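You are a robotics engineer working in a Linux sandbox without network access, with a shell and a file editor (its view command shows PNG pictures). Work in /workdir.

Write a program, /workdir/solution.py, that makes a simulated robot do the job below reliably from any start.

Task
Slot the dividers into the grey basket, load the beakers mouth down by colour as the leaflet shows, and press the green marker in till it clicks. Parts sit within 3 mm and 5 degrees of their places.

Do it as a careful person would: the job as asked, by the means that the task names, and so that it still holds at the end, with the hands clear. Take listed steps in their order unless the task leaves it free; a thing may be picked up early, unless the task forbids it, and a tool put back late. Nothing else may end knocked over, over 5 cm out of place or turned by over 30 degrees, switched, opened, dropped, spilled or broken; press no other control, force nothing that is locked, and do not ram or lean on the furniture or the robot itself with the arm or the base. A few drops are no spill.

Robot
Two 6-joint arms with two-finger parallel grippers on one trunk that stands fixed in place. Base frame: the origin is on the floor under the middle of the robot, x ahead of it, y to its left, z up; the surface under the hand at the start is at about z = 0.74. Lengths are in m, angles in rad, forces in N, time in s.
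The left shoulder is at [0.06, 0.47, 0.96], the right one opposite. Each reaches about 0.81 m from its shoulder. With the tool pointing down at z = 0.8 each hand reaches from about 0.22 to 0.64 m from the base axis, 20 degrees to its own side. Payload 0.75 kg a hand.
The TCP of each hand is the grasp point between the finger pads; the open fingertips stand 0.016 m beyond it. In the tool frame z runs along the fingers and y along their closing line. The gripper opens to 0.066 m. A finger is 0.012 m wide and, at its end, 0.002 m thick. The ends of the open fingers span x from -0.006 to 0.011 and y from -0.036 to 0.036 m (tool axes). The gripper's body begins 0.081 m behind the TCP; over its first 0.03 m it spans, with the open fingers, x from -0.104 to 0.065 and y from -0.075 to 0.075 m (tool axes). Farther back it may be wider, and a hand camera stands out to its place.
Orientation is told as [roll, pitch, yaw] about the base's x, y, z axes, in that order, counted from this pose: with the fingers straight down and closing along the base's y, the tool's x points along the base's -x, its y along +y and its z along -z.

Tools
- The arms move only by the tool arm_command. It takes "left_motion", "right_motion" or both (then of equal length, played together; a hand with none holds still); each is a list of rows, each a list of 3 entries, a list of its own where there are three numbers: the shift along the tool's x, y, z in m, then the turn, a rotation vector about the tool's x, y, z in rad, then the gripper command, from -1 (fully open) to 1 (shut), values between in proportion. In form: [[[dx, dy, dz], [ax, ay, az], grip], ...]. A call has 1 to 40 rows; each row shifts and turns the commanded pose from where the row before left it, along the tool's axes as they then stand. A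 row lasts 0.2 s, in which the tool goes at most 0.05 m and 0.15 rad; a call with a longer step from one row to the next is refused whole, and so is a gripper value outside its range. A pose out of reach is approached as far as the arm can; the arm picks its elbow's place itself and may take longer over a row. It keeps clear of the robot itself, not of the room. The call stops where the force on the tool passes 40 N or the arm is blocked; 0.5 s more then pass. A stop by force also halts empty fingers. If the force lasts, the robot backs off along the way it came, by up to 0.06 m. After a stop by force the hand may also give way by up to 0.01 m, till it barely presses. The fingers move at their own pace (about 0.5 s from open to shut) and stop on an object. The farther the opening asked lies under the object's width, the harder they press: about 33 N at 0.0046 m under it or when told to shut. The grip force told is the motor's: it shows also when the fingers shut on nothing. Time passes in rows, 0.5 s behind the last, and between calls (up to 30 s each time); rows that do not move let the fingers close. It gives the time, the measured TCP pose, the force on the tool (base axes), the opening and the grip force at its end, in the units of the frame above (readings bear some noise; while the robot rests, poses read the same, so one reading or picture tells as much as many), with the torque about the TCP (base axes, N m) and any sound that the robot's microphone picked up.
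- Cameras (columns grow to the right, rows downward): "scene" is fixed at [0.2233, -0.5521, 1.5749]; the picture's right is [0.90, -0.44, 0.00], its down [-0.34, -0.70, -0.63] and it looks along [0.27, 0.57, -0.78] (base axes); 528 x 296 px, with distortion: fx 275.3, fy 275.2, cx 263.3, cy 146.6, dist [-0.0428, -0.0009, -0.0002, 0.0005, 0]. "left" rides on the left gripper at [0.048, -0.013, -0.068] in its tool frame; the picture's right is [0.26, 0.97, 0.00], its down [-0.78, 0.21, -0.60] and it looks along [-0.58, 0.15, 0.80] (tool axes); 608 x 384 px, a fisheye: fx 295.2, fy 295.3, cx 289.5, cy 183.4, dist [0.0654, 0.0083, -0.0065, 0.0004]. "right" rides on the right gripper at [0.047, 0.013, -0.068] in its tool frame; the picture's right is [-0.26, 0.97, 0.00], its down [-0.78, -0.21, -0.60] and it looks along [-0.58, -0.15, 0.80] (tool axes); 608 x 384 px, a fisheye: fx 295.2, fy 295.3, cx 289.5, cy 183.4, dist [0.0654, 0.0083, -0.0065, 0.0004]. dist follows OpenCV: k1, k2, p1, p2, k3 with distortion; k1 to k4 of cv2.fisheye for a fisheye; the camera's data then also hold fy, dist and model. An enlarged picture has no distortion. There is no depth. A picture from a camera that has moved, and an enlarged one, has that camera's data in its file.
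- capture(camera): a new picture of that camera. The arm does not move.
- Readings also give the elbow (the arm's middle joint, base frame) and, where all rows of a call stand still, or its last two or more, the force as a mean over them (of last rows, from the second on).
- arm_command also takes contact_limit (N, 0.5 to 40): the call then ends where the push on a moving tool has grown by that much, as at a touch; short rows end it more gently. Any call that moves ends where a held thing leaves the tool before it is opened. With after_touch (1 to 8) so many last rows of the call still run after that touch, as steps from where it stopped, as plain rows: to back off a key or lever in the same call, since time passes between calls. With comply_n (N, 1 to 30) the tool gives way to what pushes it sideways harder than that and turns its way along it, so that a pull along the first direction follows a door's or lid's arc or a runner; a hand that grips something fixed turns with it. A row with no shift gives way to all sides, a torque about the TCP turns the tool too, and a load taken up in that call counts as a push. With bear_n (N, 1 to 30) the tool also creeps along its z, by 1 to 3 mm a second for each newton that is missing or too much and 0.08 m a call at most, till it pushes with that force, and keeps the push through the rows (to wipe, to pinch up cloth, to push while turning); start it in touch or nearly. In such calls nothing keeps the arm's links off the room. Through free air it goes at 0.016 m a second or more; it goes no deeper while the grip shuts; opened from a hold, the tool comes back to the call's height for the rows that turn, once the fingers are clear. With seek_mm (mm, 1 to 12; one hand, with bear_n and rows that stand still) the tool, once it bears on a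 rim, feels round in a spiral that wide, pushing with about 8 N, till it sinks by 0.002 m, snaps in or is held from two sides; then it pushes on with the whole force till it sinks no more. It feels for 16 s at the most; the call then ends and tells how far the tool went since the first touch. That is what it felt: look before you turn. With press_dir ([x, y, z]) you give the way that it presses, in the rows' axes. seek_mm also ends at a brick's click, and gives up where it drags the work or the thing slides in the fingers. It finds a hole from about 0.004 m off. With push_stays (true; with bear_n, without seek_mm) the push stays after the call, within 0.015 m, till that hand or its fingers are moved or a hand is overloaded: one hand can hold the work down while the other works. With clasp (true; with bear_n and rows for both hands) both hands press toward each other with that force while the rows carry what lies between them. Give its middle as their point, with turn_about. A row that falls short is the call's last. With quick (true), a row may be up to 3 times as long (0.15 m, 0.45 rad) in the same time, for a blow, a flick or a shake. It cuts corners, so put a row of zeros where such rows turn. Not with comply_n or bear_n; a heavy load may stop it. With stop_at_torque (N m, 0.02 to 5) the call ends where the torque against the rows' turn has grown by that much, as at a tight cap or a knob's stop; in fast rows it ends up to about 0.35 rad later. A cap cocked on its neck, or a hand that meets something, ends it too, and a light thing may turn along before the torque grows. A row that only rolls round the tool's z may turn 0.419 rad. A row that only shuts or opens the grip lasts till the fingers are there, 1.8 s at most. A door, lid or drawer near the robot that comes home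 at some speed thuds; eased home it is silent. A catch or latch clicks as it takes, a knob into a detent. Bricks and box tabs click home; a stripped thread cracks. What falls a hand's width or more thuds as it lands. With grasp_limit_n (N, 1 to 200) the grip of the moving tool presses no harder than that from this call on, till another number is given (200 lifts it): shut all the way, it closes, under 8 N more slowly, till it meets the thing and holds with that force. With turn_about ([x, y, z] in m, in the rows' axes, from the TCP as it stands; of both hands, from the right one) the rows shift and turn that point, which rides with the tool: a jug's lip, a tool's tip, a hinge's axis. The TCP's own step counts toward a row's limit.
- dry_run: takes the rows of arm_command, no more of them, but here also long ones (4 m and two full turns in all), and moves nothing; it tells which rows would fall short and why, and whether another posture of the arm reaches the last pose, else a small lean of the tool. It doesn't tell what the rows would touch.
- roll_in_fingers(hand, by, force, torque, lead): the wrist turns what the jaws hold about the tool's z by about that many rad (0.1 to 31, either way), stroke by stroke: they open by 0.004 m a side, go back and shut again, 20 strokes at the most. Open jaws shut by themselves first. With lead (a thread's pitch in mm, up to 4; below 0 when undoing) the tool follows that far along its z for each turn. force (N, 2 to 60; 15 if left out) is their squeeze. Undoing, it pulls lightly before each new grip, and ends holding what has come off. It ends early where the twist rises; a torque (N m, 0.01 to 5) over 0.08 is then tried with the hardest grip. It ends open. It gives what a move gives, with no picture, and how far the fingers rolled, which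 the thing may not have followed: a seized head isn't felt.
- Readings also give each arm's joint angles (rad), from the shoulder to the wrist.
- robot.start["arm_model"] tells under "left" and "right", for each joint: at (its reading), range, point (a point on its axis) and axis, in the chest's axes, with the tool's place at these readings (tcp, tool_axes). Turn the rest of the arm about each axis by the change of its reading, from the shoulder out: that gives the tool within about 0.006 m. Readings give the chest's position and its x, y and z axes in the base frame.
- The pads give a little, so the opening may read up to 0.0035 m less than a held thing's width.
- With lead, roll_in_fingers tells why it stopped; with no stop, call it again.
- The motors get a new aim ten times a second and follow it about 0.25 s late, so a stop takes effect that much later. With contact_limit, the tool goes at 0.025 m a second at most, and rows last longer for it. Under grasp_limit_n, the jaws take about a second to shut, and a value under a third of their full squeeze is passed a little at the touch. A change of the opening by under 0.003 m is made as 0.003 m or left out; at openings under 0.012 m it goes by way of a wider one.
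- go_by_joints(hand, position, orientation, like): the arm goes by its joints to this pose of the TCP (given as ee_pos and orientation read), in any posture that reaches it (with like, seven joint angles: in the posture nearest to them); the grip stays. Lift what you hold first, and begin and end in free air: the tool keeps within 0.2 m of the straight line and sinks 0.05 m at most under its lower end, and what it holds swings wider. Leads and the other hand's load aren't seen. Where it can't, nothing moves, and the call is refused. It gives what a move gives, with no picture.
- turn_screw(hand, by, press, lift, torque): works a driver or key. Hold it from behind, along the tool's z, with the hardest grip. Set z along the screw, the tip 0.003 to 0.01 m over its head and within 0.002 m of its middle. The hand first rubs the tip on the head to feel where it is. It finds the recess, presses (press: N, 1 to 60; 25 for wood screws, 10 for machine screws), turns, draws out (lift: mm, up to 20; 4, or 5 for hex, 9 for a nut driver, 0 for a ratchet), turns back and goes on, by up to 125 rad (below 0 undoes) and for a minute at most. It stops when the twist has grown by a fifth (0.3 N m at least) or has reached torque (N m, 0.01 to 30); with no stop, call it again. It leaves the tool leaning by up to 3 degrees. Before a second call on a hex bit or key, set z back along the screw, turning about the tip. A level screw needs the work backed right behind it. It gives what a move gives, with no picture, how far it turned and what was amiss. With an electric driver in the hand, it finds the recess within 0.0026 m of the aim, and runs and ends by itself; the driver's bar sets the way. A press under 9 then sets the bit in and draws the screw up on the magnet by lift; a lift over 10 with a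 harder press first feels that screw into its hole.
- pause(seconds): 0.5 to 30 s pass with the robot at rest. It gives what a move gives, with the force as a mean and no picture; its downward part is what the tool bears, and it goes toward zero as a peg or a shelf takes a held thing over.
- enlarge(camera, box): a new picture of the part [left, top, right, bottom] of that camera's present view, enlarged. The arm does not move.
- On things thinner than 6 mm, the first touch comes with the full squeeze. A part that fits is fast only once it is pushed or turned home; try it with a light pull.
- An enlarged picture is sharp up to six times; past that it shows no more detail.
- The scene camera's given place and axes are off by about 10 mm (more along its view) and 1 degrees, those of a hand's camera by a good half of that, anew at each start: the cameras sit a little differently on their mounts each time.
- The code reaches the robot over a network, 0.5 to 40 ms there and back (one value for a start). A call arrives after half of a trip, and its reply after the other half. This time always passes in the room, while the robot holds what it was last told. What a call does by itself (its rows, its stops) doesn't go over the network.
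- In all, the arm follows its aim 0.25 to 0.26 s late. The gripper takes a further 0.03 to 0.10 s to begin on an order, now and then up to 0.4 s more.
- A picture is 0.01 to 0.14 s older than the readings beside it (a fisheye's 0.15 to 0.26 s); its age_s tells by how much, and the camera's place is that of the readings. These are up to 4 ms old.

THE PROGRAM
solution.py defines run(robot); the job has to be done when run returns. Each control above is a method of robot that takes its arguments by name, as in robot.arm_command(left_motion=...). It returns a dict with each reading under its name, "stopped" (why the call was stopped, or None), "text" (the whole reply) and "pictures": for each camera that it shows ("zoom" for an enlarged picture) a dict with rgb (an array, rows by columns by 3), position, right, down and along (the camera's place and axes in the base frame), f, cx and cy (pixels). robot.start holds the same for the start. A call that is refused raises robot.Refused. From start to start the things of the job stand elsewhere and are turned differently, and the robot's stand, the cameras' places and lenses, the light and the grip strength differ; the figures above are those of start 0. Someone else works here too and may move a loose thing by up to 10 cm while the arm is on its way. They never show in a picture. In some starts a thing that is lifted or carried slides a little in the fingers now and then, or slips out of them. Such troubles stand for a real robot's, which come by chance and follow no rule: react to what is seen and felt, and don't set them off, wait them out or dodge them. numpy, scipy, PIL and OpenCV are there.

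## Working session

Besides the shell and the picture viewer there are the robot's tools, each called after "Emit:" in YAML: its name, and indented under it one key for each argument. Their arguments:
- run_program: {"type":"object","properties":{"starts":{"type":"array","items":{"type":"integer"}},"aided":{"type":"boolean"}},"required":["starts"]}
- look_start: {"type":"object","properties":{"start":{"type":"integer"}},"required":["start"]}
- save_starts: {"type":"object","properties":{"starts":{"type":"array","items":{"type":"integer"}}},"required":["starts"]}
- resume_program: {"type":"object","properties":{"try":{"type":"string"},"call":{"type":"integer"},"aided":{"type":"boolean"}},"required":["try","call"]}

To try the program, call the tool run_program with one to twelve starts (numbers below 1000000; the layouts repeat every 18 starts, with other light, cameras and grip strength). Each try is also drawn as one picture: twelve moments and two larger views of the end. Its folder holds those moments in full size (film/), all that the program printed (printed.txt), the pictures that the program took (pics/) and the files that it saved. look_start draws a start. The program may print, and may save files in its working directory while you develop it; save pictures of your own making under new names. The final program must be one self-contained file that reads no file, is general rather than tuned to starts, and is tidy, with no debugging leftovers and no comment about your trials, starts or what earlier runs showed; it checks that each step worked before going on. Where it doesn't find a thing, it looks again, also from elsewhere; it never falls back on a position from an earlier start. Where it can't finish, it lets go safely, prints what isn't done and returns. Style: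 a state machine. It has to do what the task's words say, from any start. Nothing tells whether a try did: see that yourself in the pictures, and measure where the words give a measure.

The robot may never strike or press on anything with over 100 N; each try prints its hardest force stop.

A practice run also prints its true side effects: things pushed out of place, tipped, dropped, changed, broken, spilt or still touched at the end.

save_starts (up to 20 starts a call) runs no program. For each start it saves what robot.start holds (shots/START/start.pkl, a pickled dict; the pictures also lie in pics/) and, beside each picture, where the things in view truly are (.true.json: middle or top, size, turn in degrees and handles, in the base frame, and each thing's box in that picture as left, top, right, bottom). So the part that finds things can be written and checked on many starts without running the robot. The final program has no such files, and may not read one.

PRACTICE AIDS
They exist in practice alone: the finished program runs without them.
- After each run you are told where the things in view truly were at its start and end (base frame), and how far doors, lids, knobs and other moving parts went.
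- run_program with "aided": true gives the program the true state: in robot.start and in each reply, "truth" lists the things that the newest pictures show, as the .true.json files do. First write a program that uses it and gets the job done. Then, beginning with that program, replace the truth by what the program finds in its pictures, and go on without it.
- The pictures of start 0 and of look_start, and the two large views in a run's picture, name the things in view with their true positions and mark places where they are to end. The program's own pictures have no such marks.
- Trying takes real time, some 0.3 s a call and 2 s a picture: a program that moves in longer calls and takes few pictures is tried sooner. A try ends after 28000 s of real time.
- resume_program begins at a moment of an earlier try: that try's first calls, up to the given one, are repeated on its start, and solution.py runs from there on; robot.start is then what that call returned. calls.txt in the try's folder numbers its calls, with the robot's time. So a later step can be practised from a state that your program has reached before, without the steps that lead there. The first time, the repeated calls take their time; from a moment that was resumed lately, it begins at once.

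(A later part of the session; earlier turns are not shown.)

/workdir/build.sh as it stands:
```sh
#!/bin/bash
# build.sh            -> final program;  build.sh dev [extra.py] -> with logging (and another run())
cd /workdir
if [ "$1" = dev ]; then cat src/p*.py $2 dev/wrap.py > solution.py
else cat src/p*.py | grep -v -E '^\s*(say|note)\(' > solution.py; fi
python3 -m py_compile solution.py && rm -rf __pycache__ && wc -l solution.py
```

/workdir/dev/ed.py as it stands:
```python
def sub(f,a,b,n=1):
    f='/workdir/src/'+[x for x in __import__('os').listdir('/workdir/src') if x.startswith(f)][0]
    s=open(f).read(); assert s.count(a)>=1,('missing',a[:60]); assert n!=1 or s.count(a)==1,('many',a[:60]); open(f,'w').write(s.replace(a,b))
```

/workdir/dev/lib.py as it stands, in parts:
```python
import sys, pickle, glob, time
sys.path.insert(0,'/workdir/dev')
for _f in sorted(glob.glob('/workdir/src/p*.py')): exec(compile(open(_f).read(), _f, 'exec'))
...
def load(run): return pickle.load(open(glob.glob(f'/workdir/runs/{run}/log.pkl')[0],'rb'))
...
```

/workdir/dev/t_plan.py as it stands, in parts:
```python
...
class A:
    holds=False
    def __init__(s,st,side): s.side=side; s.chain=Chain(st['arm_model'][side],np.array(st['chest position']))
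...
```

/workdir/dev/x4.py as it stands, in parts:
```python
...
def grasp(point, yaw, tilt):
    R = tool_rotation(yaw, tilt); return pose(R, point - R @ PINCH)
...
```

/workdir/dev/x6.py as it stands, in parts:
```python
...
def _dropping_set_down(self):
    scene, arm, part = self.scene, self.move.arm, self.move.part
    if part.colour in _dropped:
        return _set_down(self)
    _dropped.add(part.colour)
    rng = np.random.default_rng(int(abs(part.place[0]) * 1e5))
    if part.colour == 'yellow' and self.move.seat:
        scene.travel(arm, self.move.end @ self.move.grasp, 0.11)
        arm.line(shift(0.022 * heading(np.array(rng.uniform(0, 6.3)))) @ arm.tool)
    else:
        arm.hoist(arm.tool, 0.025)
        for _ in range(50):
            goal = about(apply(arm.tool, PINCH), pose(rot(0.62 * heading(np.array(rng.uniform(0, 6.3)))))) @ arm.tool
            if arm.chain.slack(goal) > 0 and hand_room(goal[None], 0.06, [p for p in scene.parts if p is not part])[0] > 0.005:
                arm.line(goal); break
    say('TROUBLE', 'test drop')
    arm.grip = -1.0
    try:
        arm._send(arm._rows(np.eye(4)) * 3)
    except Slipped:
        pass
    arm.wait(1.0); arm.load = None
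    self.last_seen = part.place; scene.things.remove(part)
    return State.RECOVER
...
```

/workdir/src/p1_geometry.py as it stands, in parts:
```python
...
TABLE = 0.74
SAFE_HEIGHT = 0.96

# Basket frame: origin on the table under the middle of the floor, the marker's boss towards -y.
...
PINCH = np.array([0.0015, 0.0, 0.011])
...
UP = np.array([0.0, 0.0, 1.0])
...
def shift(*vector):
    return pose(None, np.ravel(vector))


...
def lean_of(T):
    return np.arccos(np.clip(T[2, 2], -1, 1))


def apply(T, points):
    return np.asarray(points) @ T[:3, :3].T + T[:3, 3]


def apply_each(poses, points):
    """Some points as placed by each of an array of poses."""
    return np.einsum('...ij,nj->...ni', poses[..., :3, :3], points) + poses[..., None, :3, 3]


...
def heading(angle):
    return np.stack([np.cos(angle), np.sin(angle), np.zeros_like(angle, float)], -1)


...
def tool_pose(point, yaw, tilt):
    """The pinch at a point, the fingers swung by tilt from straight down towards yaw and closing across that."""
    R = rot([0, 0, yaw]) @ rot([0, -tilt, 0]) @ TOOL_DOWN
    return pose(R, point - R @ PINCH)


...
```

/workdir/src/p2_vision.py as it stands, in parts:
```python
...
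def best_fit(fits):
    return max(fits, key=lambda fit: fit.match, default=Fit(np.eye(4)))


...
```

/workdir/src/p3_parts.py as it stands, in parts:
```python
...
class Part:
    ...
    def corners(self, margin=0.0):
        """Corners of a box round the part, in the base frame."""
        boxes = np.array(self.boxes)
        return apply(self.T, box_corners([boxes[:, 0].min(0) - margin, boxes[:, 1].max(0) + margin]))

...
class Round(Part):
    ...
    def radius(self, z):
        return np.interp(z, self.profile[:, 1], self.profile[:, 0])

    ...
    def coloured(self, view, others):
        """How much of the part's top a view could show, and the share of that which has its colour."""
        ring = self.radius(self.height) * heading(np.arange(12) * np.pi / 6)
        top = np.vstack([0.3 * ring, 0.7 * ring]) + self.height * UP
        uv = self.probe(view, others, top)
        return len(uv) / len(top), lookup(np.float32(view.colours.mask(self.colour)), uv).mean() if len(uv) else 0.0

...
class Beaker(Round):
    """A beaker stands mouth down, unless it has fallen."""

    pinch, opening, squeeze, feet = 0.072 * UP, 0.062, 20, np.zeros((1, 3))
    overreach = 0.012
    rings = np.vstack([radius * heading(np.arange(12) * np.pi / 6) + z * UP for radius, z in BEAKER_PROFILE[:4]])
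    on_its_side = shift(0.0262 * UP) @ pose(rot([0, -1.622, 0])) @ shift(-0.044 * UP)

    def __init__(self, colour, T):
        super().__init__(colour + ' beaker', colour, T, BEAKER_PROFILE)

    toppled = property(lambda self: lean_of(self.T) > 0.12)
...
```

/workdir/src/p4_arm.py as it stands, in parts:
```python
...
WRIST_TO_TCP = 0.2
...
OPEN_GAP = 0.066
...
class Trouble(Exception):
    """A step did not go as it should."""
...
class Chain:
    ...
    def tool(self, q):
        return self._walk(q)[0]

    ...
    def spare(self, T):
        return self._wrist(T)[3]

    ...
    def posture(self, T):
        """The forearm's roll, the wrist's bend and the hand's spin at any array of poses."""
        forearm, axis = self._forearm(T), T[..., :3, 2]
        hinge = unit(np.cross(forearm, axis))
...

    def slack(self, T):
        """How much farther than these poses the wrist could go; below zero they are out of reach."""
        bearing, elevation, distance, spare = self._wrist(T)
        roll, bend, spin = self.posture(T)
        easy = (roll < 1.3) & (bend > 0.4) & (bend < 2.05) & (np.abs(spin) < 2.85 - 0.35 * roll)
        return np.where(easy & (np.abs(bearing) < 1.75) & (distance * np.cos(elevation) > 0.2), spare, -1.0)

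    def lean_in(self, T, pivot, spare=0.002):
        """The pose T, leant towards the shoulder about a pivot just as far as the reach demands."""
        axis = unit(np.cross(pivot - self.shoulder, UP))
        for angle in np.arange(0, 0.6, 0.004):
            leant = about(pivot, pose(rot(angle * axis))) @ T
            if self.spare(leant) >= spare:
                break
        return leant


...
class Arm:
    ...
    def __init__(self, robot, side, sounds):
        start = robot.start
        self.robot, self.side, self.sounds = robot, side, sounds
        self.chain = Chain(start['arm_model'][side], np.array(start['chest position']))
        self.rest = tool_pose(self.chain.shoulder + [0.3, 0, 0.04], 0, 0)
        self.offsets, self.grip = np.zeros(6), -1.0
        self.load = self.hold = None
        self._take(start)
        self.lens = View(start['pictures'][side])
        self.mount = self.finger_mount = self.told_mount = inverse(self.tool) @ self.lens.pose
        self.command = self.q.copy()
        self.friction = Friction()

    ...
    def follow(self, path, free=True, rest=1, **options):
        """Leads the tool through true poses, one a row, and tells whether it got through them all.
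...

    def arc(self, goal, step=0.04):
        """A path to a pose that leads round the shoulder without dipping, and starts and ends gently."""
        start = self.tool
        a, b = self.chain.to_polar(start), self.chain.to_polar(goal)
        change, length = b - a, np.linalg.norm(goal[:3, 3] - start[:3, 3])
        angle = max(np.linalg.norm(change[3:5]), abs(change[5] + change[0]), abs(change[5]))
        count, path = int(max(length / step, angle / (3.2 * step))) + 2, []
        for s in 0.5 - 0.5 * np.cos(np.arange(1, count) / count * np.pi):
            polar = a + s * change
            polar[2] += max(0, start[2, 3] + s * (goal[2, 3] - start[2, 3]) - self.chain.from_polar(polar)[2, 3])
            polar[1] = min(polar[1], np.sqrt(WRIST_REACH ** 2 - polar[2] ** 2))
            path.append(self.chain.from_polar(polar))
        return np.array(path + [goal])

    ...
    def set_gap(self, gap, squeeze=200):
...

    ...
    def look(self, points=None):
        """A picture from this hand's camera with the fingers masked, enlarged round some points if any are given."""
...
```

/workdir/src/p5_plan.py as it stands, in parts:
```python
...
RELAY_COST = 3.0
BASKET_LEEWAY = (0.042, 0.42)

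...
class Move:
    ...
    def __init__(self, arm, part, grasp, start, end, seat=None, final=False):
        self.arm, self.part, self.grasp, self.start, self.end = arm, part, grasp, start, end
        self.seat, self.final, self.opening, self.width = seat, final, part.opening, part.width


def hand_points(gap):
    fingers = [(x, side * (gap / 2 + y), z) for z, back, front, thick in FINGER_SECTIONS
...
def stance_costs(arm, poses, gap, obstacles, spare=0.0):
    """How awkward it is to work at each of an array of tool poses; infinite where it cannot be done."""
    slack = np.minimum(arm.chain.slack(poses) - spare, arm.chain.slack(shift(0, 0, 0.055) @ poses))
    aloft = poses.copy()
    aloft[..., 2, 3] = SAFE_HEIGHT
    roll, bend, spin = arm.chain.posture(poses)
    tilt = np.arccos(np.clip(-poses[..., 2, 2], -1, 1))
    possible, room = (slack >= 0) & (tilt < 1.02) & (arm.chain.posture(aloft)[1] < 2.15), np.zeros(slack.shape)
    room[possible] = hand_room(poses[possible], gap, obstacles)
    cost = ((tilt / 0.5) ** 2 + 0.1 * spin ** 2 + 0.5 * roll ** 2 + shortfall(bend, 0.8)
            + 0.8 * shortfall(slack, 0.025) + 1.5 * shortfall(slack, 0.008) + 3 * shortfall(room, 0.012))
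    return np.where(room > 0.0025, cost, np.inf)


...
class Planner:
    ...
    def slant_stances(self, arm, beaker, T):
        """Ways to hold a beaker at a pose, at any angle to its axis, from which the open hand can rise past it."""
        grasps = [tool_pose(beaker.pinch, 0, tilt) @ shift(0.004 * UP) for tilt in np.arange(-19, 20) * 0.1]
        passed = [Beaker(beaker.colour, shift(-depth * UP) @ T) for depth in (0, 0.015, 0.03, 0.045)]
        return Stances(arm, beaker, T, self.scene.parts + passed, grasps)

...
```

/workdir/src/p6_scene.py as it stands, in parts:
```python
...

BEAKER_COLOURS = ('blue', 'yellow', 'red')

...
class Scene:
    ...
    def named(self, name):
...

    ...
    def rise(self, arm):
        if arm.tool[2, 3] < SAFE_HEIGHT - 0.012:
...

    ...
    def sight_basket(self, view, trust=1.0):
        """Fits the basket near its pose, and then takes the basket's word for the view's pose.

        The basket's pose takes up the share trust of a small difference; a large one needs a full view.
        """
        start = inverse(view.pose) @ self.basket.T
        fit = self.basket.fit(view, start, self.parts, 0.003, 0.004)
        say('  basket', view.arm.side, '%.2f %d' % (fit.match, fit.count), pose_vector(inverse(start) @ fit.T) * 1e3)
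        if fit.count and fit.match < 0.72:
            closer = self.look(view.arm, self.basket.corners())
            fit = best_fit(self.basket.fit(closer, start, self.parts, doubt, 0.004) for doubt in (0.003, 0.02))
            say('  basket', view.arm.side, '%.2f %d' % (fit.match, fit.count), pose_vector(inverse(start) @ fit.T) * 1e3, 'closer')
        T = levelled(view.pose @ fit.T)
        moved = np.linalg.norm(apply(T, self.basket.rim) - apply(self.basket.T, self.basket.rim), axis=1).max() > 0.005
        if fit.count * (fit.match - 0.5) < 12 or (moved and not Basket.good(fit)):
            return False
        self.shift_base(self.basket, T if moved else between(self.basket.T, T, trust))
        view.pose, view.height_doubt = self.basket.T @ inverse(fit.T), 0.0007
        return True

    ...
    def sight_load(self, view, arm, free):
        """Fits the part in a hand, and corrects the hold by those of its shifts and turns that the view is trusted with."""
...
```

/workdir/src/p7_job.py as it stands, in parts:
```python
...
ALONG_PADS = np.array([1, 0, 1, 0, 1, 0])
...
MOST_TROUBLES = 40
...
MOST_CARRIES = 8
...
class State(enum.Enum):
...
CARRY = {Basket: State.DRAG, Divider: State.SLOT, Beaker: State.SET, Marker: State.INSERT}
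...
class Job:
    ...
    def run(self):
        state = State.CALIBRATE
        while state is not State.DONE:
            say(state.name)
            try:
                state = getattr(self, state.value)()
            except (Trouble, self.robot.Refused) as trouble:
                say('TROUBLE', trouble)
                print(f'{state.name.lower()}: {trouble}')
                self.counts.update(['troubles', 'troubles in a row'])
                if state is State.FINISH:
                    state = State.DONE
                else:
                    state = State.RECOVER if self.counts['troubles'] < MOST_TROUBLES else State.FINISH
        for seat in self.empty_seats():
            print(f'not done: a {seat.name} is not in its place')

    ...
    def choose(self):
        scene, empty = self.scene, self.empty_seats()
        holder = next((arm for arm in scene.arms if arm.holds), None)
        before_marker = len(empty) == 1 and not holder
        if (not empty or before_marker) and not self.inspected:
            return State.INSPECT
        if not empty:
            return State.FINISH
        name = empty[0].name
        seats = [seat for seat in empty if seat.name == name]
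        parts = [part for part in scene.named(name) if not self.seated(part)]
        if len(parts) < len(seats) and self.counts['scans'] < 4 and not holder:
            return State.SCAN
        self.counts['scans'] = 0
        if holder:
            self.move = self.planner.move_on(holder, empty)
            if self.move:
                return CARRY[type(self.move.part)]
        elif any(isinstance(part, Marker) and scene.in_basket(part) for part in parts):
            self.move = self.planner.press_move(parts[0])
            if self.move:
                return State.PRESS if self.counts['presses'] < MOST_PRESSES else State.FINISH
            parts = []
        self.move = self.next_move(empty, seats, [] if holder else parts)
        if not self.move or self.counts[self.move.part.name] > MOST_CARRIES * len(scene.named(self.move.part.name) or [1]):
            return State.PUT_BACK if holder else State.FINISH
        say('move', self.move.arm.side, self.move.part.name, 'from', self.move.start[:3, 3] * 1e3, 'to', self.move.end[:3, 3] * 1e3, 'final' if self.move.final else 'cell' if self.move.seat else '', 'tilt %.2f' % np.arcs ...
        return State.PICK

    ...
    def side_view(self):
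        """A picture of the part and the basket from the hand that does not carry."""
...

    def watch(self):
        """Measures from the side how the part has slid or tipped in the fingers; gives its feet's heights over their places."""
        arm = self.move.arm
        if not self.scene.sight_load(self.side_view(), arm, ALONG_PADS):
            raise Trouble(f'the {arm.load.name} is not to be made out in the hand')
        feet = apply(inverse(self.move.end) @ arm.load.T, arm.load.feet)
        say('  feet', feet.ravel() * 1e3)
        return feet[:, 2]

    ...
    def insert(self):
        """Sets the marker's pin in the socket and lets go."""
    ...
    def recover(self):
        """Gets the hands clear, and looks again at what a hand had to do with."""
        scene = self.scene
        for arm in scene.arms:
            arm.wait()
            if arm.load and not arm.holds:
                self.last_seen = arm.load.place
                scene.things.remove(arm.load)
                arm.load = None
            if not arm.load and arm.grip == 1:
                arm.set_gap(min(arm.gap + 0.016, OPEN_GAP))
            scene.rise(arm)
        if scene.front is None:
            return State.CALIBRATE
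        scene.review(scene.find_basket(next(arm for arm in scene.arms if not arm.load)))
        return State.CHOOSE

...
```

View /tmp/c.png

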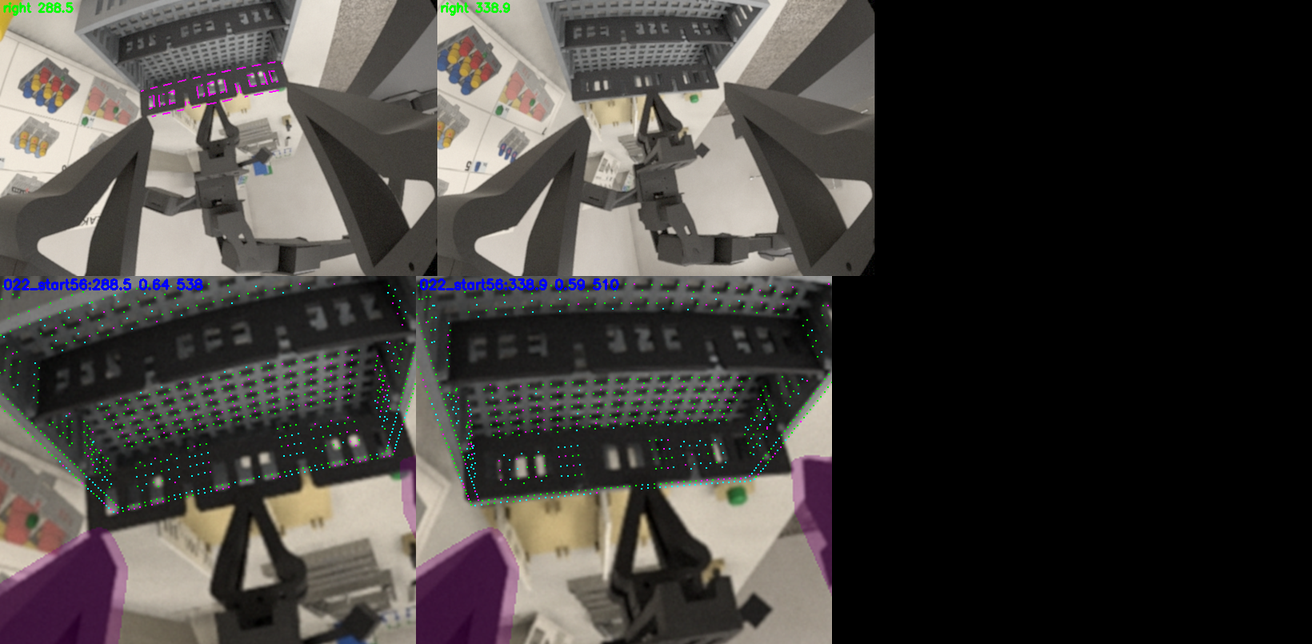

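```bash
cd /workdir && cat > /tmp/e2.py <<'EOF'
import sys; sys.path.insert(0,'/workdir/dev')
from ed import sub
sub('p3', '''        """How much of the part's top a view could show, and the share of that which has its colour."""
        ring = self.radius(self.height) * heading(np.arange(12) * np.pi / 6)
        top = np.vstack([0.3 * ring, 0.7 * ring]) + self.height * UP
''', '''        """How much of the part's top (or middle, if it lies) a view could show, and the share of that which has its colour."""
        ring = self.radius(self.height) * heading(np.arange(12) * np.pi / 6)
        top = np.vstack([0.3 * ring, 0.7 * ring]) + (self.middle if self.toppled else self.height * UP)
''')
sub('p4', '''        return np.where(easy & (np.abs(bearing) < 1.75) & (distance * np.cos(elevation) > 0.2), spare, -1.0)
''', '''        off_trunk = np.linalg.norm(apply_each(T, [-WRIST_TO_TCP * UP])[..., 0, :2], axis=-1) > 0.21
        return np.where(easy & off_trunk & (np.abs(bearing) < 1.75) & (distance * np.cos(elevation) > 0.2), spare, -1.0)
''')
sub('p4', '''        """The pose T, leant towards the shoulder about a pivot just as far as the reach demands."""''',
 '''        """The pose T, leant towards the shoulder about a pivot just as far as the reach and the wrist's bend demand."""''')
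sub('p4', '''            if self.spare(leant) >= spare:
''', '''            if self.spare(leant) >= spare and self.posture(leant)[1] < 2.13:
''')
sub('p4', '''        self.load = self.hold = None
''', '''        self.load, self.hold, self.mishaps = None, None, []
''')
sub('p4', '''    def arc(self, goal, step=0.04):''', '''    def shrug(self):
        """Lifts the hand by the shoulder joint alone, which works from any posture."""
        self.follow([self.chain.tool(self.q + self.offsets - [0, angle, 0, 0, 0, 0]) for angle in np.arange(1, 9) * 0.03])

    def arc(self, goal, step=0.04):''')
sub('p5', '''    aloft = poses.copy()
    aloft[..., 2, 3] = SAFE_HEIGHT
''', '')
sub('p5', '''    possible, room = (slack >= 0) & (tilt < 1.02) & (arm.chain.posture(aloft)[1] < 2.15), np.zeros(slack.shape)
''', '''    possible, room = (slack >= 0) & (tilt < 1.02), np.zeros(slack.shape)
''')
sub('p5', '''    return np.where(room > 0.0025, cost, np.inf)
''', '''    for mishap in arm.mishaps:
        cost += np.linalg.norm((poses - mishap) / [1, 1, 1, 0.1], axis=(-2, -1)) < 0.3
    return np.where(room > 0.0025, cost, np.inf)
''')
sub('p5', '''    """How awkward it is to work at each of an array of tool poses; infinite where it cannot be done."""''',
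 '''    """How awkward it is to work at each of an array of tool poses: more so after mishaps there, infinitely if impossible."""''')
sub('p1', '''SAFE_HEIGHT = 0.96
''', '')
sub('p6', '''BEAKER_COLOURS = ''', '''SAFE_HEIGHT = 0.96
BEAKER_COLOURS = ''')
sub('p5', '''        self.seat, self.final, self.opening, self.width = seat, final, part.opening, part.width
''', '''        self.seat, self.final, self.opening, self.width = seat, final, part.opening, part.width
        if isinstance(part, Round):
            self.width = 2 * part.radius(apply(grasp, PINCH)[2])
''')
sub('p5', '''        grasps = [tool_pose(beaker.pinch, 0, tilt) @ shift(0.004 * UP) for tilt in np.arange(-19, 20) * 0.1]
''', '''        grasps = [tool_pose(height * UP, 0, tilt) @ shift(0.004 * UP)
                  for height, tilts in SLANT_GRASPS for tilt in np.r_[tilts, -tilts]]
''')
sub('p5', '''BASKET_LEEWAY = ''', '''SLANT_GRASPS = ((0.072, np.arange(20) * 0.1), (0.05, np.arange(7, 22) * 0.1), (0.03, np.arange(12, 32, 2) * 0.1))
BASKET_LEEWAY = ''')
sub('p3', '''0.072 * UP, 0.062, 20, np.zeros((1, 3))''', '''0.072 * UP, 0.064, 20, np.zeros((1, 3))''')
sub('p7', '''                self.counts.update(['troubles', 'troubles in a row'])
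''', '''                self.counts.update(['troubles', 'troubles in a row'])
                if state is State.PICK or state in CARRY.values():
                    self.move.arm.mishaps.append((self.move.start if state is State.PICK else self.move.end) @ self.move.grasp)
''')
sub('p7', '''                arm.set_gap(min(arm.gap + 0.016, OPEN_GAP))
            scene.rise(arm)
''', '''                arm.set_gap(min(arm.gap + 0.016, OPEN_GAP))
            try:
                scene.rise(arm)
            except Trouble:
                arm.shrug()
''')
sub('p6', '''            fit = best_fit(self.basket.fit(closer, start, self.parts, doubt, 0.004) for doubt in (0.003, 0.02))
''', '''            near, far = (self.basket.fit(closer, start, self.parts, doubt, 0.004) for doubt in (0.003, 0.02))
            fit = far if far.match > near.match + 0.12 else near
''')
sub('p7', '''        arm = self.move.arm
        if not self.scene.sight_load(self.side_view(), arm, ALONG_PADS):
            raise Trouble(f'the {arm.load.name} is not to be made out in the hand')
''', '''        scene, arm, view = self.scene, self.move.arm, self.side_view()
        if not scene.sight_load(view, arm, ALONG_PADS):
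            closer = scene.look(view.arm, arm.load.corners(0.015))
            closer.pose = view.pose
            if not scene.sight_load(closer, arm, ALONG_PADS):
                raise Trouble(f'the {arm.load.name} is not to be made out in the hand')
''')
sub('p7', '''        if not self.move or self.counts[self.move.part.name] > MOST_CARRIES * len(scene.named(self.move.part.name) or [1]):
''', '''        if not self.move or self.counts[self.move.part.name] > MOST_CARRIES * max(1, len(scene.named(self.move.part.name))):
''')
EOF
python3 /tmp/e2.py; cd dev; sed -i 's/    holds=False/    holds=False; mishaps=[]/' t_plan.py; (timeout 550 python3 t_r.py 3 4 5 6 &  timeout 550 python3 t_r.py 7 8 9 1; wait)
```

```text
3 42/4:r37>57 48/162:r1>1r41>52 51/-128:r10>10l41>52 35/162:r41>52 43/-68:r36>57 61/-28:r36>57 28/118:r47>46 50/-33:r4>4r47>46 56/18:r4>4r47>46 18s
4 53/-170:r1>1r41>52 54/91:r1>1l41>52 71/14:FAIL 40/-61:l36>57 50/104:r47>46 66/-71:FAIL 39/-17:r36>57 58/-132:r15>10l36>57 62/-35:r11>1l36>57 21s
5 43/-107:r36>57 47/-86:r41>52 53/90:r47>46 35/-79:r4>4r37>57 42/-5:r4>4r36>57 59/173:r16>16r37>57 35/166:r1>1r37>57 51/81:r4>4r36>57 66/15:r36>57 20s
6 49/-80:l37>57 54/-122:r10>10l41>52 54/169:r10>10l41>52 44/6:r43>52 46/-138:r10>10l41>52 65/44:FAIL 38/100:r47>46 59/41:r1>1r36>57 62/150:r15>10l41>52 24s
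7 42/4:r36>57 46/162:r1>1l41>52 65/-128:r22>22l36>57 38/162:r1>1l41>52 42/-68:r1>1l41>52 61/-28:r11>1l36>57 30/118:r47>46 50/-33:r47>46 54/18:r1>1l36>57 24s
8 39/-170:r13>13r36>57 43/91:r13>13r36>57 48/14:r1>11r36>57 29/-61:r47>46 36/104:r47>46 61/-71:r13>7r36>57 27/-17:r1>11r36>57 49/-132:r13>13r36>57 53/-35:r16>16l47>46 24s
9 43/-107:r36>57 52/-86:r13>13l41>52 65/90:r24>7l41>52 41/-79:r7>13l41>52 50/-5:r7>7l41>52 64/173:r19>19l36>57 38/166:r36>57 57/81:r13>13l41>52 74/15:FAIL 24s
1 43/-80:r48>46 51/-122:r10>10l36>57 68/169:r24>22l47>46 41/6:r7>7r36>57 52/-138:r16>16l36>57 63/44:FAIL 34/100:r47>46 56/41:r7>7r36>57 60/150:r15>15l36>57 21s
```

```bash
cd /workdir && cat > /tmp/e3.py <<'EOF'
import sys; sys.path.insert(0,'/workdir/dev')
from ed import sub
sub('p3', '''    pinch, opening, squeeze, feet = 0.072 * UP, 0.064, 20, np.zeros((1, 3))
    overreach = 0.012
''', '''    pinch, squeeze, feet, overreach = 0.072 * UP, 20, np.zeros((1, 3)), 0.012
''')
sub('p3', '''    toppled = property(lambda self: lean_of(self.T) > 0.12)
''', '''    toppled = property(lambda self: lean_of(self.T) > 0.12)
    opening = property(lambda self: OPEN_GAP if self.toppled else 0.062)
''')
sub('p4', '''OPEN_GAP = 0.066
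''', '')
sub('p1', '''FINGERTIP = np.array([0.002, 0.0, 0.0155])
''', '''FINGERTIP = np.array([0.002, 0.0, 0.0155])
OPEN_GAP = 0.066
''')
sub('p7', '''self.counts.update(['troubles', 'troubles in a row'])''', '''self.counts['troubles in a row'] += 1''')
sub('p7', '''self.counts['troubles'] < MOST_TROUBLES''', '''self.counts['troubles in a row'] < MOST_TROUBLES''')
sub('p7', '''MOST_TROUBLES = 40''', '''MOST_TROUBLES = 12''')
EOF
python3 /tmp/e3.py; python3 - <<'EOF'
s=open('/workdir/dev/x6.py').read()
s=s.replace("if part.colour == 'yellow' and self.move.seat:","if part.colour != 'blue' and self.move.seat:").replace("if part.colour in _dropped:","if part.colour in _dropped or (part.place[0] < 0.38 and not (part.colour != 'blue' and self.move.seat)) or abs(self.move.grasp[0, 2]) > 0.6:")
open('/workdir/dev/x6.py','w').write(s)
EOF
./build.sh dev dev/x6.py
```

```text
2858 solution.py
```

Emit:
run_program:
  starts: [55,56,58,61,63,65]
  aided: true

```text
start 55: the program ran to its end; ended at 1839 s after 1388 calls; force stops 0; side effects: none; picture: runs/023_start55/film.png
truly, at the start (base frame, m): grey beaker basket middle [0.478, 0.018, 0.766], turned 82.0 degrees; long black divider middle [0.454, 0.346, 0.768], turned -97.0 degrees; short white divider middle [0.506, 0.34, 0.768], turned 83.0 degrees; long black divider middle [0.558, 0.334, 0.768], turned -97.0 degrees; short white divider middle [0.609, 0.328, 0.768], turned 83.0 degrees; blue beaker middle [0.39, -0.197, 0.784], turned 83.0 degrees; blue beaker middle [0.54, -0.296, 0.784], turned 101.0 degrees; blue beaker middle [0.728, -0.345, 0.784], turned 103.0 degrees; yellow beaker middle [0.421, -0.283, 0.784], turned 116.0 degrees; yellow beaker middle [0.571, -0.39,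 0.784], turned 109.0 degrees; yellow beaker middle [0.632, -0.209, 0.784], turned 65.0 degrees; red beaker middle [0.39, -0.381, 0.784], turned 93.0 degrees; red beaker middle [0.536, -0.174, 0.784], turned 68.0 degrees; red beaker middle [0.631, -0.293, 0.784], turned 94.0 degrees; green marker middle [0.352, 0.251, 0.756], turned -51.0 degrees; marker block middle [0.352, 0.251, 0.747], turned -51.0 degrees
truly, at the end (base frame, m): grey beaker basket middle [0.448, 0.048, 0.766], turned 98.0 degrees; long black divider middle [0.4, 0.041, 0.768], turned -82.0 degrees; short white divider middle [0.43, 0.083, 0.768], turned -172.0 degrees; long black divider middle [0.47, 0.051, 0.768], turned -82.0 degrees; short white divider middle [0.441, 0.009, 0.768], turned -172.0 degrees; blue beaker middle [0.373, -0.047, 0.79], turned 87.0 degrees; blue beaker middle [0.366, 0.036, 0.79], turned 116.0 degrees; blue beaker middle [0.355, 0.111, 0.79], turned 172.0 degrees; yellow beaker middle [0.446, -0.028, 0.79], turned 136.0 degrees; yellow beaker middle [0.424, 0.121, 0.79], turned 90.0 degrees; yellow beaker middle [0.435, 0.046, 0.79], turned 96.0 degrees; red beaker middle [0.494, 0.131, 0.79], turned 153.0 degrees; red beaker middle [0.505, 0.057, 0.79], turned 119.0 degrees; red beaker middle [0.515, -0.017, 0.79], turned 114.0 degrees; green marker middle [0.352, 0.251, 0.756], turned -51.0 degrees; divider stand middle [0.532, 0.337, 0.75], turned -97.0 degrees
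pick: the red beaker has left the right hand
not done: a blue beaker is not in its place
not done: a green marker is not in its place

start 56: the program ran to its end; ended at 1697 s after 1285 calls; force stops 0; side effects: none; picture: runs/023_start56/film.png
truly, at the start (base frame, m): grey beaker basket middle [0.463, 0.072, 0.766], turned -12.0 degrees; long black divider middle [0.468, 0.375, 0.768], turned -98.0 degrees; short white divider middle [0.519, 0.368, 0.768], turned 82.0 degrees; long black divider middle [0.571, 0.361, 0.768], turned -98.0 degrees; short white divider middle [0.622, 0.354, 0.768], turned 82.0 degrees; blue beaker middle [0.324, -0.151, 0.784], turned 68.0 degrees; blue beaker middle [0.463, -0.245, 0.784], turned 58.0 degrees; blue beaker middle [0.668, -0.354, 0.784], turned 114.0 degrees; yellow beaker middle [0.343, -0.236, 0.784], turned 84.0 degrees; yellow beaker middle [0.484, -0.375, 0.784], turned 100.0 degrees; yellow beaker middle [0.578, -0.131, 0.784], turned 84.0 degrees; red beaker middle [0.346, -0.371, 0.784], turned 122.0 degrees; red beaker middle [0.444, -0.152, 0.784], turned 89.0 degrees; red beaker middle [0.562, -0.271, 0.784], turned 112.0 degrees; green marker middle [0.365, 0.322, 0.756], turned -79.0 degrees; marker block middle [0.365, 0.322, 0.747], turned -79.0 degrees
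truly, at the end (base frame, m): grey beaker basket middle [0.462, 0.068, 0.766], turned -13.0 degrees; long black divider middle [0.473, 0.116, 0.768], turned -13.0 degrees; short white divider middle [0.428, 0.089, 0.768], turned 77.0 degrees; long black divider middle [0.457, 0.047, 0.768], turned -13.0 degrees; short white divider middle [0.501, 0.073, 0.768], turned 77.0 degrees; blue beaker middle [0.553, 0.133, 0.79], turned 101.0 degrees; blue beaker middle [0.48, 0.15, 0.79], turned 126.0 degrees; blue beaker middle [0.407, 0.165, 0.79], turned 168.0 degrees; yellow beaker middle [0.539, 0.064, 0.79], turned 122.0 degrees; yellow beaker middle [0.393, 0.097, 0.79], turned 124.0 degrees; yellow beaker middle [0.465, 0.08, 0.79], turned 104.0 degrees; red beaker middle [0.377, 0.028, 0.79], turned 143.0 degrees; red beaker middle [0.45, 0.011, 0.79], turned 103.0 degrees; red beaker middle [0.524, -0.004, 0.79], turned 155.0 degrees; green marker middle [0.438, -0.039, 0.794], turned 22.0 degrees; marker block middle [0.364, 0.322, 0.747], turned -79.0 degrees
set: a pose is out of the right arm's reach
insert: the marker does not go into its socket

start 58: the program ran to its end; ended at 1650 s after 1219 calls; force stops 0; side effects: none; picture: runs/023_start58/film.png
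truly, at the start (base frame, m): grey beaker basket middle [0.509, 0.138, 0.766], turned 172.0 degrees; long black divider middle [0.457, 0.449, 0.768], turned -80.0 degrees; short white divider middle [0.508, 0.458, 0.768], turned 100.0 degrees; long black divider middle [0.559, 0.467, 0.768], turned -80.0 degrees; short white divider middle [0.611, 0.477, 0.768], turned 100.0 degrees; blue beaker middle [0.378, -0.052, 0.784], turned 108.0 degrees; blue beaker middle [0.481, -0.139, 0.784], turned 90.0 degrees; blue beaker middle [0.693, -0.144, 0.784], turned 90.0 degrees; yellow beaker middle [0.311, -0.16, 0.784], turned 102.0 degrees; yellow beaker middle [0.508, -0.252, 0.784], turned 65.0 degrees; yellow beaker middle [0.575, -0.059, 0.784], turned 98.0 degrees; red beaker middle [0.393, -0.27, 0.784], turned 113.0 degrees; red beaker middle [0.478, -0.062, 0.784], turned 86.0 degrees; red beaker middle [0.59, -0.143, 0.784], turned 101.0 degrees; green marker middle [0.319, 0.339, 0.756], turned -105.0 degrees; marker block middle [0.319, 0.339, 0.747], turned -105.0 degrees
truly, at the end (base frame, m): grey beaker basket middle [0.509, 0.138, 0.766], turned 172.0 degrees; long black divider middle [0.512, 0.16, 0.768], turned -8.0 degrees; short white divider middle [0.47, 0.13, 0.768], turned 82.0 degrees; long black divider middle [0.503, 0.091, 0.768], turned -8.0 degrees; short white divider middle [0.545, 0.12, 0.768], turned 82.0 degrees; blue beaker middle [0.572, 0.046, 0.79], turned 126.0 degrees; blue beaker middle [0.424, 0.066, 0.79], turned 115.0 degrees; blue beaker middle [0.499, 0.056, 0.79], turned 116.0 degrees; yellow beaker middle [0.582, 0.115, 0.79], turned 138.0 degrees; yellow beaker middle [0.507, 0.126, 0.79], turned 143.0 degrees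; yellow beaker middle [0.433, 0.135, 0.79], turned 146.0 degrees; red beaker middle [0.517, 0.195, 0.79], turned 99.0 degrees; red beaker middle [0.592, 0.185, 0.79], turned 112.0 degrees; red beaker middle [0.441, 0.205, 0.79], turned 139.0 degrees; green marker middle [0.524, 0.247, 0.795], turned -146.0 degrees; marker block middle [0.319, 0.339, 0.747], turned -105.0 degrees

start 61: the program ran to its end; ended at 1914 s after 1414 calls; force stops 0; side effects: none; picture: runs/023_start61/film.png
truly, at the start (base frame, m): grey beaker basket middle [0.524, 0.048, 0.766], turned -110.0 degrees; long black divider middle [0.426, 0.365, 0.768], turned -105.0 degrees; short white divider middle [0.477, 0.351, 0.768], turned 75.0 degrees; long black divider middle [0.527, 0.337, 0.768], turned -105.0 degrees; short white divider middle [0.577, 0.324, 0.768], turned 75.0 degrees; blue beaker middle [0.315, -0.143, 0.784], turned 112.0 degrees; blue beaker middle [0.466, -0.25, 0.784], turned 86.0 degrees; blue beaker middle [0.678, -0.263, 0.784], turned 76.0 degrees; yellow beaker middle [0.355, -0.234, 0.784], turned 86.0 degrees; yellow beaker middle [0.467, -0.371, 0.784], turned 74.0 degrees; yellow beaker middle [0.591, -0.165, 0.784], turned 77.0 degrees; red beaker middle [0.335, -0.36, 0.784], turned 100.0 degrees; red beaker middle [0.458, -0.161, 0.784], turned 104.0 degrees; red beaker middle [0.569, -0.297, 0.784], turned 79.0 degrees; green marker middle [0.321, 0.321, 0.756], turned -92.0 degrees; marker block middle [0.321, 0.321, 0.747], turned -92.0 degrees
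truly, at the end (base frame, m): grey beaker basket middle [0.484, 0.046, 0.766], turned -91.0 degrees; long black divider middle [0.462, 0.046, 0.768], turned -91.0 degrees; short white divider middle [0.497, 0.083, 0.768], turned 179.0 degrees; long black divider middle [0.532, 0.045, 0.768], turned -91.0 degrees; short white divider middle [0.496, 0.008, 0.768], turned 179.0 degrees; blue beaker middle [0.567, 0.045, 0.79], turned 112.0 degrees; blue beaker middle [0.567, 0.12, 0.79], turned -168.0 degrees; blue beaker middle [0.567, -0.031, 0.79], turned 108.0 degrees; yellow beaker middle [0.497, 0.12, 0.79], turned 74.0 degrees; yellow beaker middle [0.496, -0.03, 0.79], turned 107.0 degrees; yellow beaker middle [0.496, 0.045, 0.79], turned 111.0 degrees; red beaker middle [0.426, 0.122, 0.79], turned 169.0 degrees; red beaker middle [0.426, -0.029, 0.79], turned 114.0 degrees; red beaker middle [0.428, 0.046, 0.79], turned 112.0 degrees; green marker middle [0.374, 0.047, 0.795], turned -93.0 degrees; marker block middle [0.321, 0.321, 0.747], turned -92.0 degrees
pick: the blue beaker has left the left hand

start 63: the program ran to its end; ended at 1911 s after 1405 calls; force stops 0; side effects: none; picture: runs/023_start63/film.png
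truly, at the start (base frame, m): grey beaker basket middle [0.529, 0.044, 0.766], turned 161.0 degrees; long black divider middle [0.546, 0.354, 0.768], turned -82.0 degrees; short white divider middle [0.597, 0.361, 0.768], turned 98.0 degrees; long black divider middle [0.648, 0.369, 0.768], turned -82.0 degrees; short white divider middle [0.7, 0.376, 0.768], turned 98.0 degrees; blue beaker middle [0.362, -0.162, 0.784], turned 106.0 degrees; blue beaker middle [0.525, -0.247, 0.784], turned 119.0 degrees; blue beaker middle [0.693, -0.323, 0.784], turned 87.0 degrees; yellow beaker middle [0.403, -0.246, 0.784], turned 83.0 degrees; yellow beaker middle [0.551, -0.364, 0.784], turned 106.0 degrees; yellow beaker middle [0.627, -0.173, 0.784], turned 93.0 degrees; red beaker middle [0.429, -0.389, 0.784], turned 97.0 degrees; red beaker middle [0.531, -0.155, 0.784], turned 90.0 degrees; red beaker middle [0.749, -0.197, 0.784], turned 93.0 degrees; green marker middle [0.442, 0.291, 0.756], turned -111.0 degrees; marker block middle [0.442, 0.291, 0.747], turned -111.0 degrees
truly, at the end (base frame, m): grey beaker basket middle [0.557, 0.103, 0.766], turned -176.0 degrees; long black divider middle [0.555, 0.125, 0.768], turned 4.0 degrees; short white divider middle [0.521, 0.087, 0.768], turned 94.0 degrees; long black divider middle [0.56, 0.055, 0.768], turned 4.0 degrees; short white divider middle [0.595, 0.092, 0.768], turned 94.0 degrees; blue beaker middle [0.638, 0.025, 0.79], turned 132.0 degrees; blue beaker middle [0.488, 0.015, 0.79], turned 145.0 degrees; blue beaker middle [0.563, 0.022, 0.79], turned 124.0 degrees; yellow beaker middle [0.484, 0.085, 0.79], turned -126.0 degrees; yellow beaker middle [0.632, 0.095, 0.79], turned 178.0 degrees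; yellow beaker middle [0.557, 0.089, 0.79], turned 142.0 degrees; red beaker middle [0.629, 0.165, 0.79], turned -42.0 degrees; red beaker middle [0.554, 0.16, 0.79], turned 127.0 degrees; red beaker middle [0.478, 0.156, 0.79], turned 77.0 degrees; green marker middle [0.549, 0.212, 0.794], turned -141.0 degrees; marker block middle [0.442, 0.291, 0.747], turned -111.0 degrees
pick: the left hand has missed the basket
set: the red beaker has left the right hand

start 65: the program ran to its end; ended at 1437 s after 1079 calls; force stops 0; side effects: none; picture: runs/023_start65/film.png
truly, at the start (base frame, m): grey beaker basket middle [0.508, -0.013, 0.766], turned -100.0 degrees; long black divider middle [0.443, 0.275, 0.768], turned -75.0 degrees; short white divider middle [0.493, 0.288, 0.768], turned 105.0 degrees; long black divider middle [0.544, 0.301, 0.768], turned -75.0 degrees; short white divider middle [0.594, 0.314, 0.768], turned 105.0 degrees; blue beaker middle [0.32, -0.224, 0.784], turned 70.0 degrees; blue beaker middle [0.458, -0.33, 0.784], turned 92.0 degrees; blue beaker middle [0.68, -0.45, 0.784], turned 111.0 degrees; yellow beaker middle [0.316, -0.342, 0.784], turned 120.0 degrees; yellow beaker middle [0.469, -0.433, 0.784], turned 97.0 degrees; yellow beaker middle [0.611, -0.244, 0.784], turned 64.0 degrees; red beaker middle [0.33, -0.431, 0.784], turned 87.0 degrees; red beaker middle [0.485, -0.218, 0.784], turned 89.0 degrees; red beaker middle [0.621, -0.347, 0.784], turned 87.0 degrees; green marker middle [0.323, 0.199, 0.756], turned -61.0 degrees; marker block middle [0.323, 0.199, 0.747], turned -61.0 degrees
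truly, at the end (base frame, m): grey beaker basket middle [0.482, 0.016, 0.766], turned -94.0 degrees; long black divider middle [0.46, 0.018, 0.768], turned -94.0 degrees; short white divider middle [0.498, 0.053, 0.768], turned 176.0 degrees; long black divider middle [0.53, 0.013, 0.768], turned -94.0 degrees; short white divider middle [0.492, -0.022, 0.768], turned 176.0 degrees; blue beaker middle [0.57, 0.085, 0.79], turned 111.0 degrees; blue beaker middle [0.56, -0.064, 0.79], turned 113.0 degrees; blue beaker middle [0.566, 0.011, 0.79], turned 146.0 degrees; yellow beaker middle [0.501, 0.091, 0.79], turned -153.0 degrees; yellow beaker middle [0.49, -0.06, 0.79], turned 127.0 degrees; yellow beaker middle [0.496, 0.016, 0.79], turned 95.0 degrees; red beaker middle [0.42, -0.056, 0.79], turned 118.0 degrees; red beaker middle [0.425, 0.02, 0.79], turned 78.0 degrees; red beaker middle [0.43, 0.094, 0.79], turned 140.0 degrees; green marker middle [0.373, 0.024, 0.794], turned -48.0 degrees; black filter handle middle [0.35, 0.6, 0.765], turned -90.0 degrees
set: a pose is out of the left arm's reach
set: a pose is out of the right arm's reach
```

```bash
cd /workdir && python3 dev/sum.py 023 | sed -E 's/ [0-9.]+ TRUTH.*//; s/=0.0//g' | cut -c1-760; grep -E "stray" runs/023*/say.txt | sed -E 's/runs.023_start//; s/.say.txt//; s/ +/ /g' | cut -c1-70
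```

```text
023_start55  SC@136 BR0 KL17 KL0 WL14 WL0 BL0 bR6 <559 test drop> BL0 bR6=1.1 bR0=1.6 bR26=1.5 ^yR17 <784 test drop> SC@799 ~yR-40 ^yR17=0.7! yL0=0.5 yR6=1.0 yR17=0.5 ~rR0 <1108 red beaker has left right hand> SC@1119 ~rR0 <1168 test drop> SC@1182 ~rR0 rL32=1.3 rR17=2.6! rL26=1.3 rR17=1.4 IN@1506 bL0=0.3 bR0*20 FI@1833

023_start56  SC@137 KL3 KL0 WL6 WL-3 ~bR0 <497 test drop> SC@511 ~bR0 bL3=0.9 ^bR11=1.1! bL0=0.6 bL26=2.2! bL9=1.5 ~yR0 yL14 <949 test drop> SC@958 ~yL-57 yL14=1.6 yR29=1.2 yR23=1.2 rR23 <1216 a pose is out of right arm's reach>=2.0 rR14=2.0 rR6=1.4 IN@1385 bL9=0.6 IN@1451 ML-20 <1555 marker does not go into its socket>x5 IN@1665 FI@1692

023_start58  SC@127 KL6 KL0 WL11 WL0 bL26 <472 test drop> bL26=1.9 bR37=1.1 bR20=0.8 ~yR0 <664 test drop> SC@679 ~yR23 yL0=0.8 ~yR0 yL3=2.2 yL29=1.7 ~rR0 <980 test drop> SC@994 ~rR46 rL0=0.2 ~rR14 rL0=1.1 rL29=1.3 IN@1279 yL3=3.4! yL3=0.5 IN@1396 bL26=2.5! bL26=1.2 IN@1512 ML0 IN@1618 FI@1645

023_start61  SC@125 BL0 KL14 KL0 WL17 WL0 BL0 ~bR0 <547 test drop> SC@561 ~bR88 ~bL-57 bL11=0.9 bR26=2.0 bL26=2.1! bL23 <892 blue beaker has left left hand> bL29=1.8 ~yR0 yL0 <1033 test drop> SC@1042 ~yL46 yL17=0.8 yR11=1.9 yR29=3.1! yL11=1.2 ~rR0 rL0 <1401 test drop> rR3=0.8 rR17=1.3 IN@1515 bL14=0.5 yL3=1.2 IN@1645 bR26=2.2 yR14=1.1 IN@1762 ML0 IN@1880 FI@1909

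023_start63  SC@151 BL0 <208 left hand has missed basket> BL0 KL26 KL9 WL34x2 WL9x2 bL43=1.3 bR34 <706 test drop> SC@721 bR34=2.0 bR20=0.8 ~yR0 <868 test drop> SC@883 ~yR-83 ~yL-52 yL3=1.2 ~yR0 yL29=0.5 ~yR17 yL14=1.4 ~rR0 <1315 test drop> SC@1329 ~rR-57 rL23=1.3 ~rR0 rL6=1.2 ~rR49 <1607 red beaker has left right hand> SC@1621 ~rR-57 rL23=0.7 IN@1760 ML0 IN@1876 FI@1906

023_start65  SC@121 BR0 BL0 KL32 KL9 WL26 WL9 ~bR0 bL17=1.3 bR34 <615 test drop> SC@630 bR34=2.0 bR20=1.1 ~yR0 yL3 <827 a pose is out of left arm's reach>=1.6 yR23=2.5! yL14=1.1 yR9=0.7 rR14 <1087 a pose is out of right arm's reach>=0.2 rR0=1.1 rR29=0.2 IN@1250 ML0x3 IN@1399 FI@1432

55: 825.1 stray yellow 0.99 lean 0.94 [428.64 -23.5 804.64]
55:1142.4 stray red 1.00 lean 0.00 [ 382.6 -376.49 783.79]
55:1205.8 stray red 1.00 lean 0.00 [ 363.62 -354.01 784.14]
56: 532.0 stray blue 0.94 lean 0.01 [ 473.66 -250.84 783.19]
56: 976.0 stray yellow 0.88 lean 0.82 [549.81 79.46 807.59]
58: 698.8 stray yellow 0.99 lean 0.00 [ 551.76 -283.96 783.32]
58:1013.9 stray red 0.98 lean 1.65 [ 426.14 -285.64 765.98]
61: 584.6 stray blue 0.85 lean 1.66 [ 479.82 -259.98 766.79]
61:1059.9 stray yellow 0.97 lean 0.79 [509.24 118.35 805.12]
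63: 739.9 stray blue 0.85 lean 0.01 [ 686.9 -334.16 785.54]
63: 903.6 stray yellow 0.89 lean 1.65 [ 411.09 -253.93 766.33]
63:1349.3 stray red 0.90 lean 1.62 [ 469.42 -515.2 765.64]
63:1643.2 stray red 1.00 lean 1.62 [ 660.02 -222.53 766.31]
65: 650.3 stray blue 0.90 lean 0.00 [ 676.67 -433.87 785.52]
```

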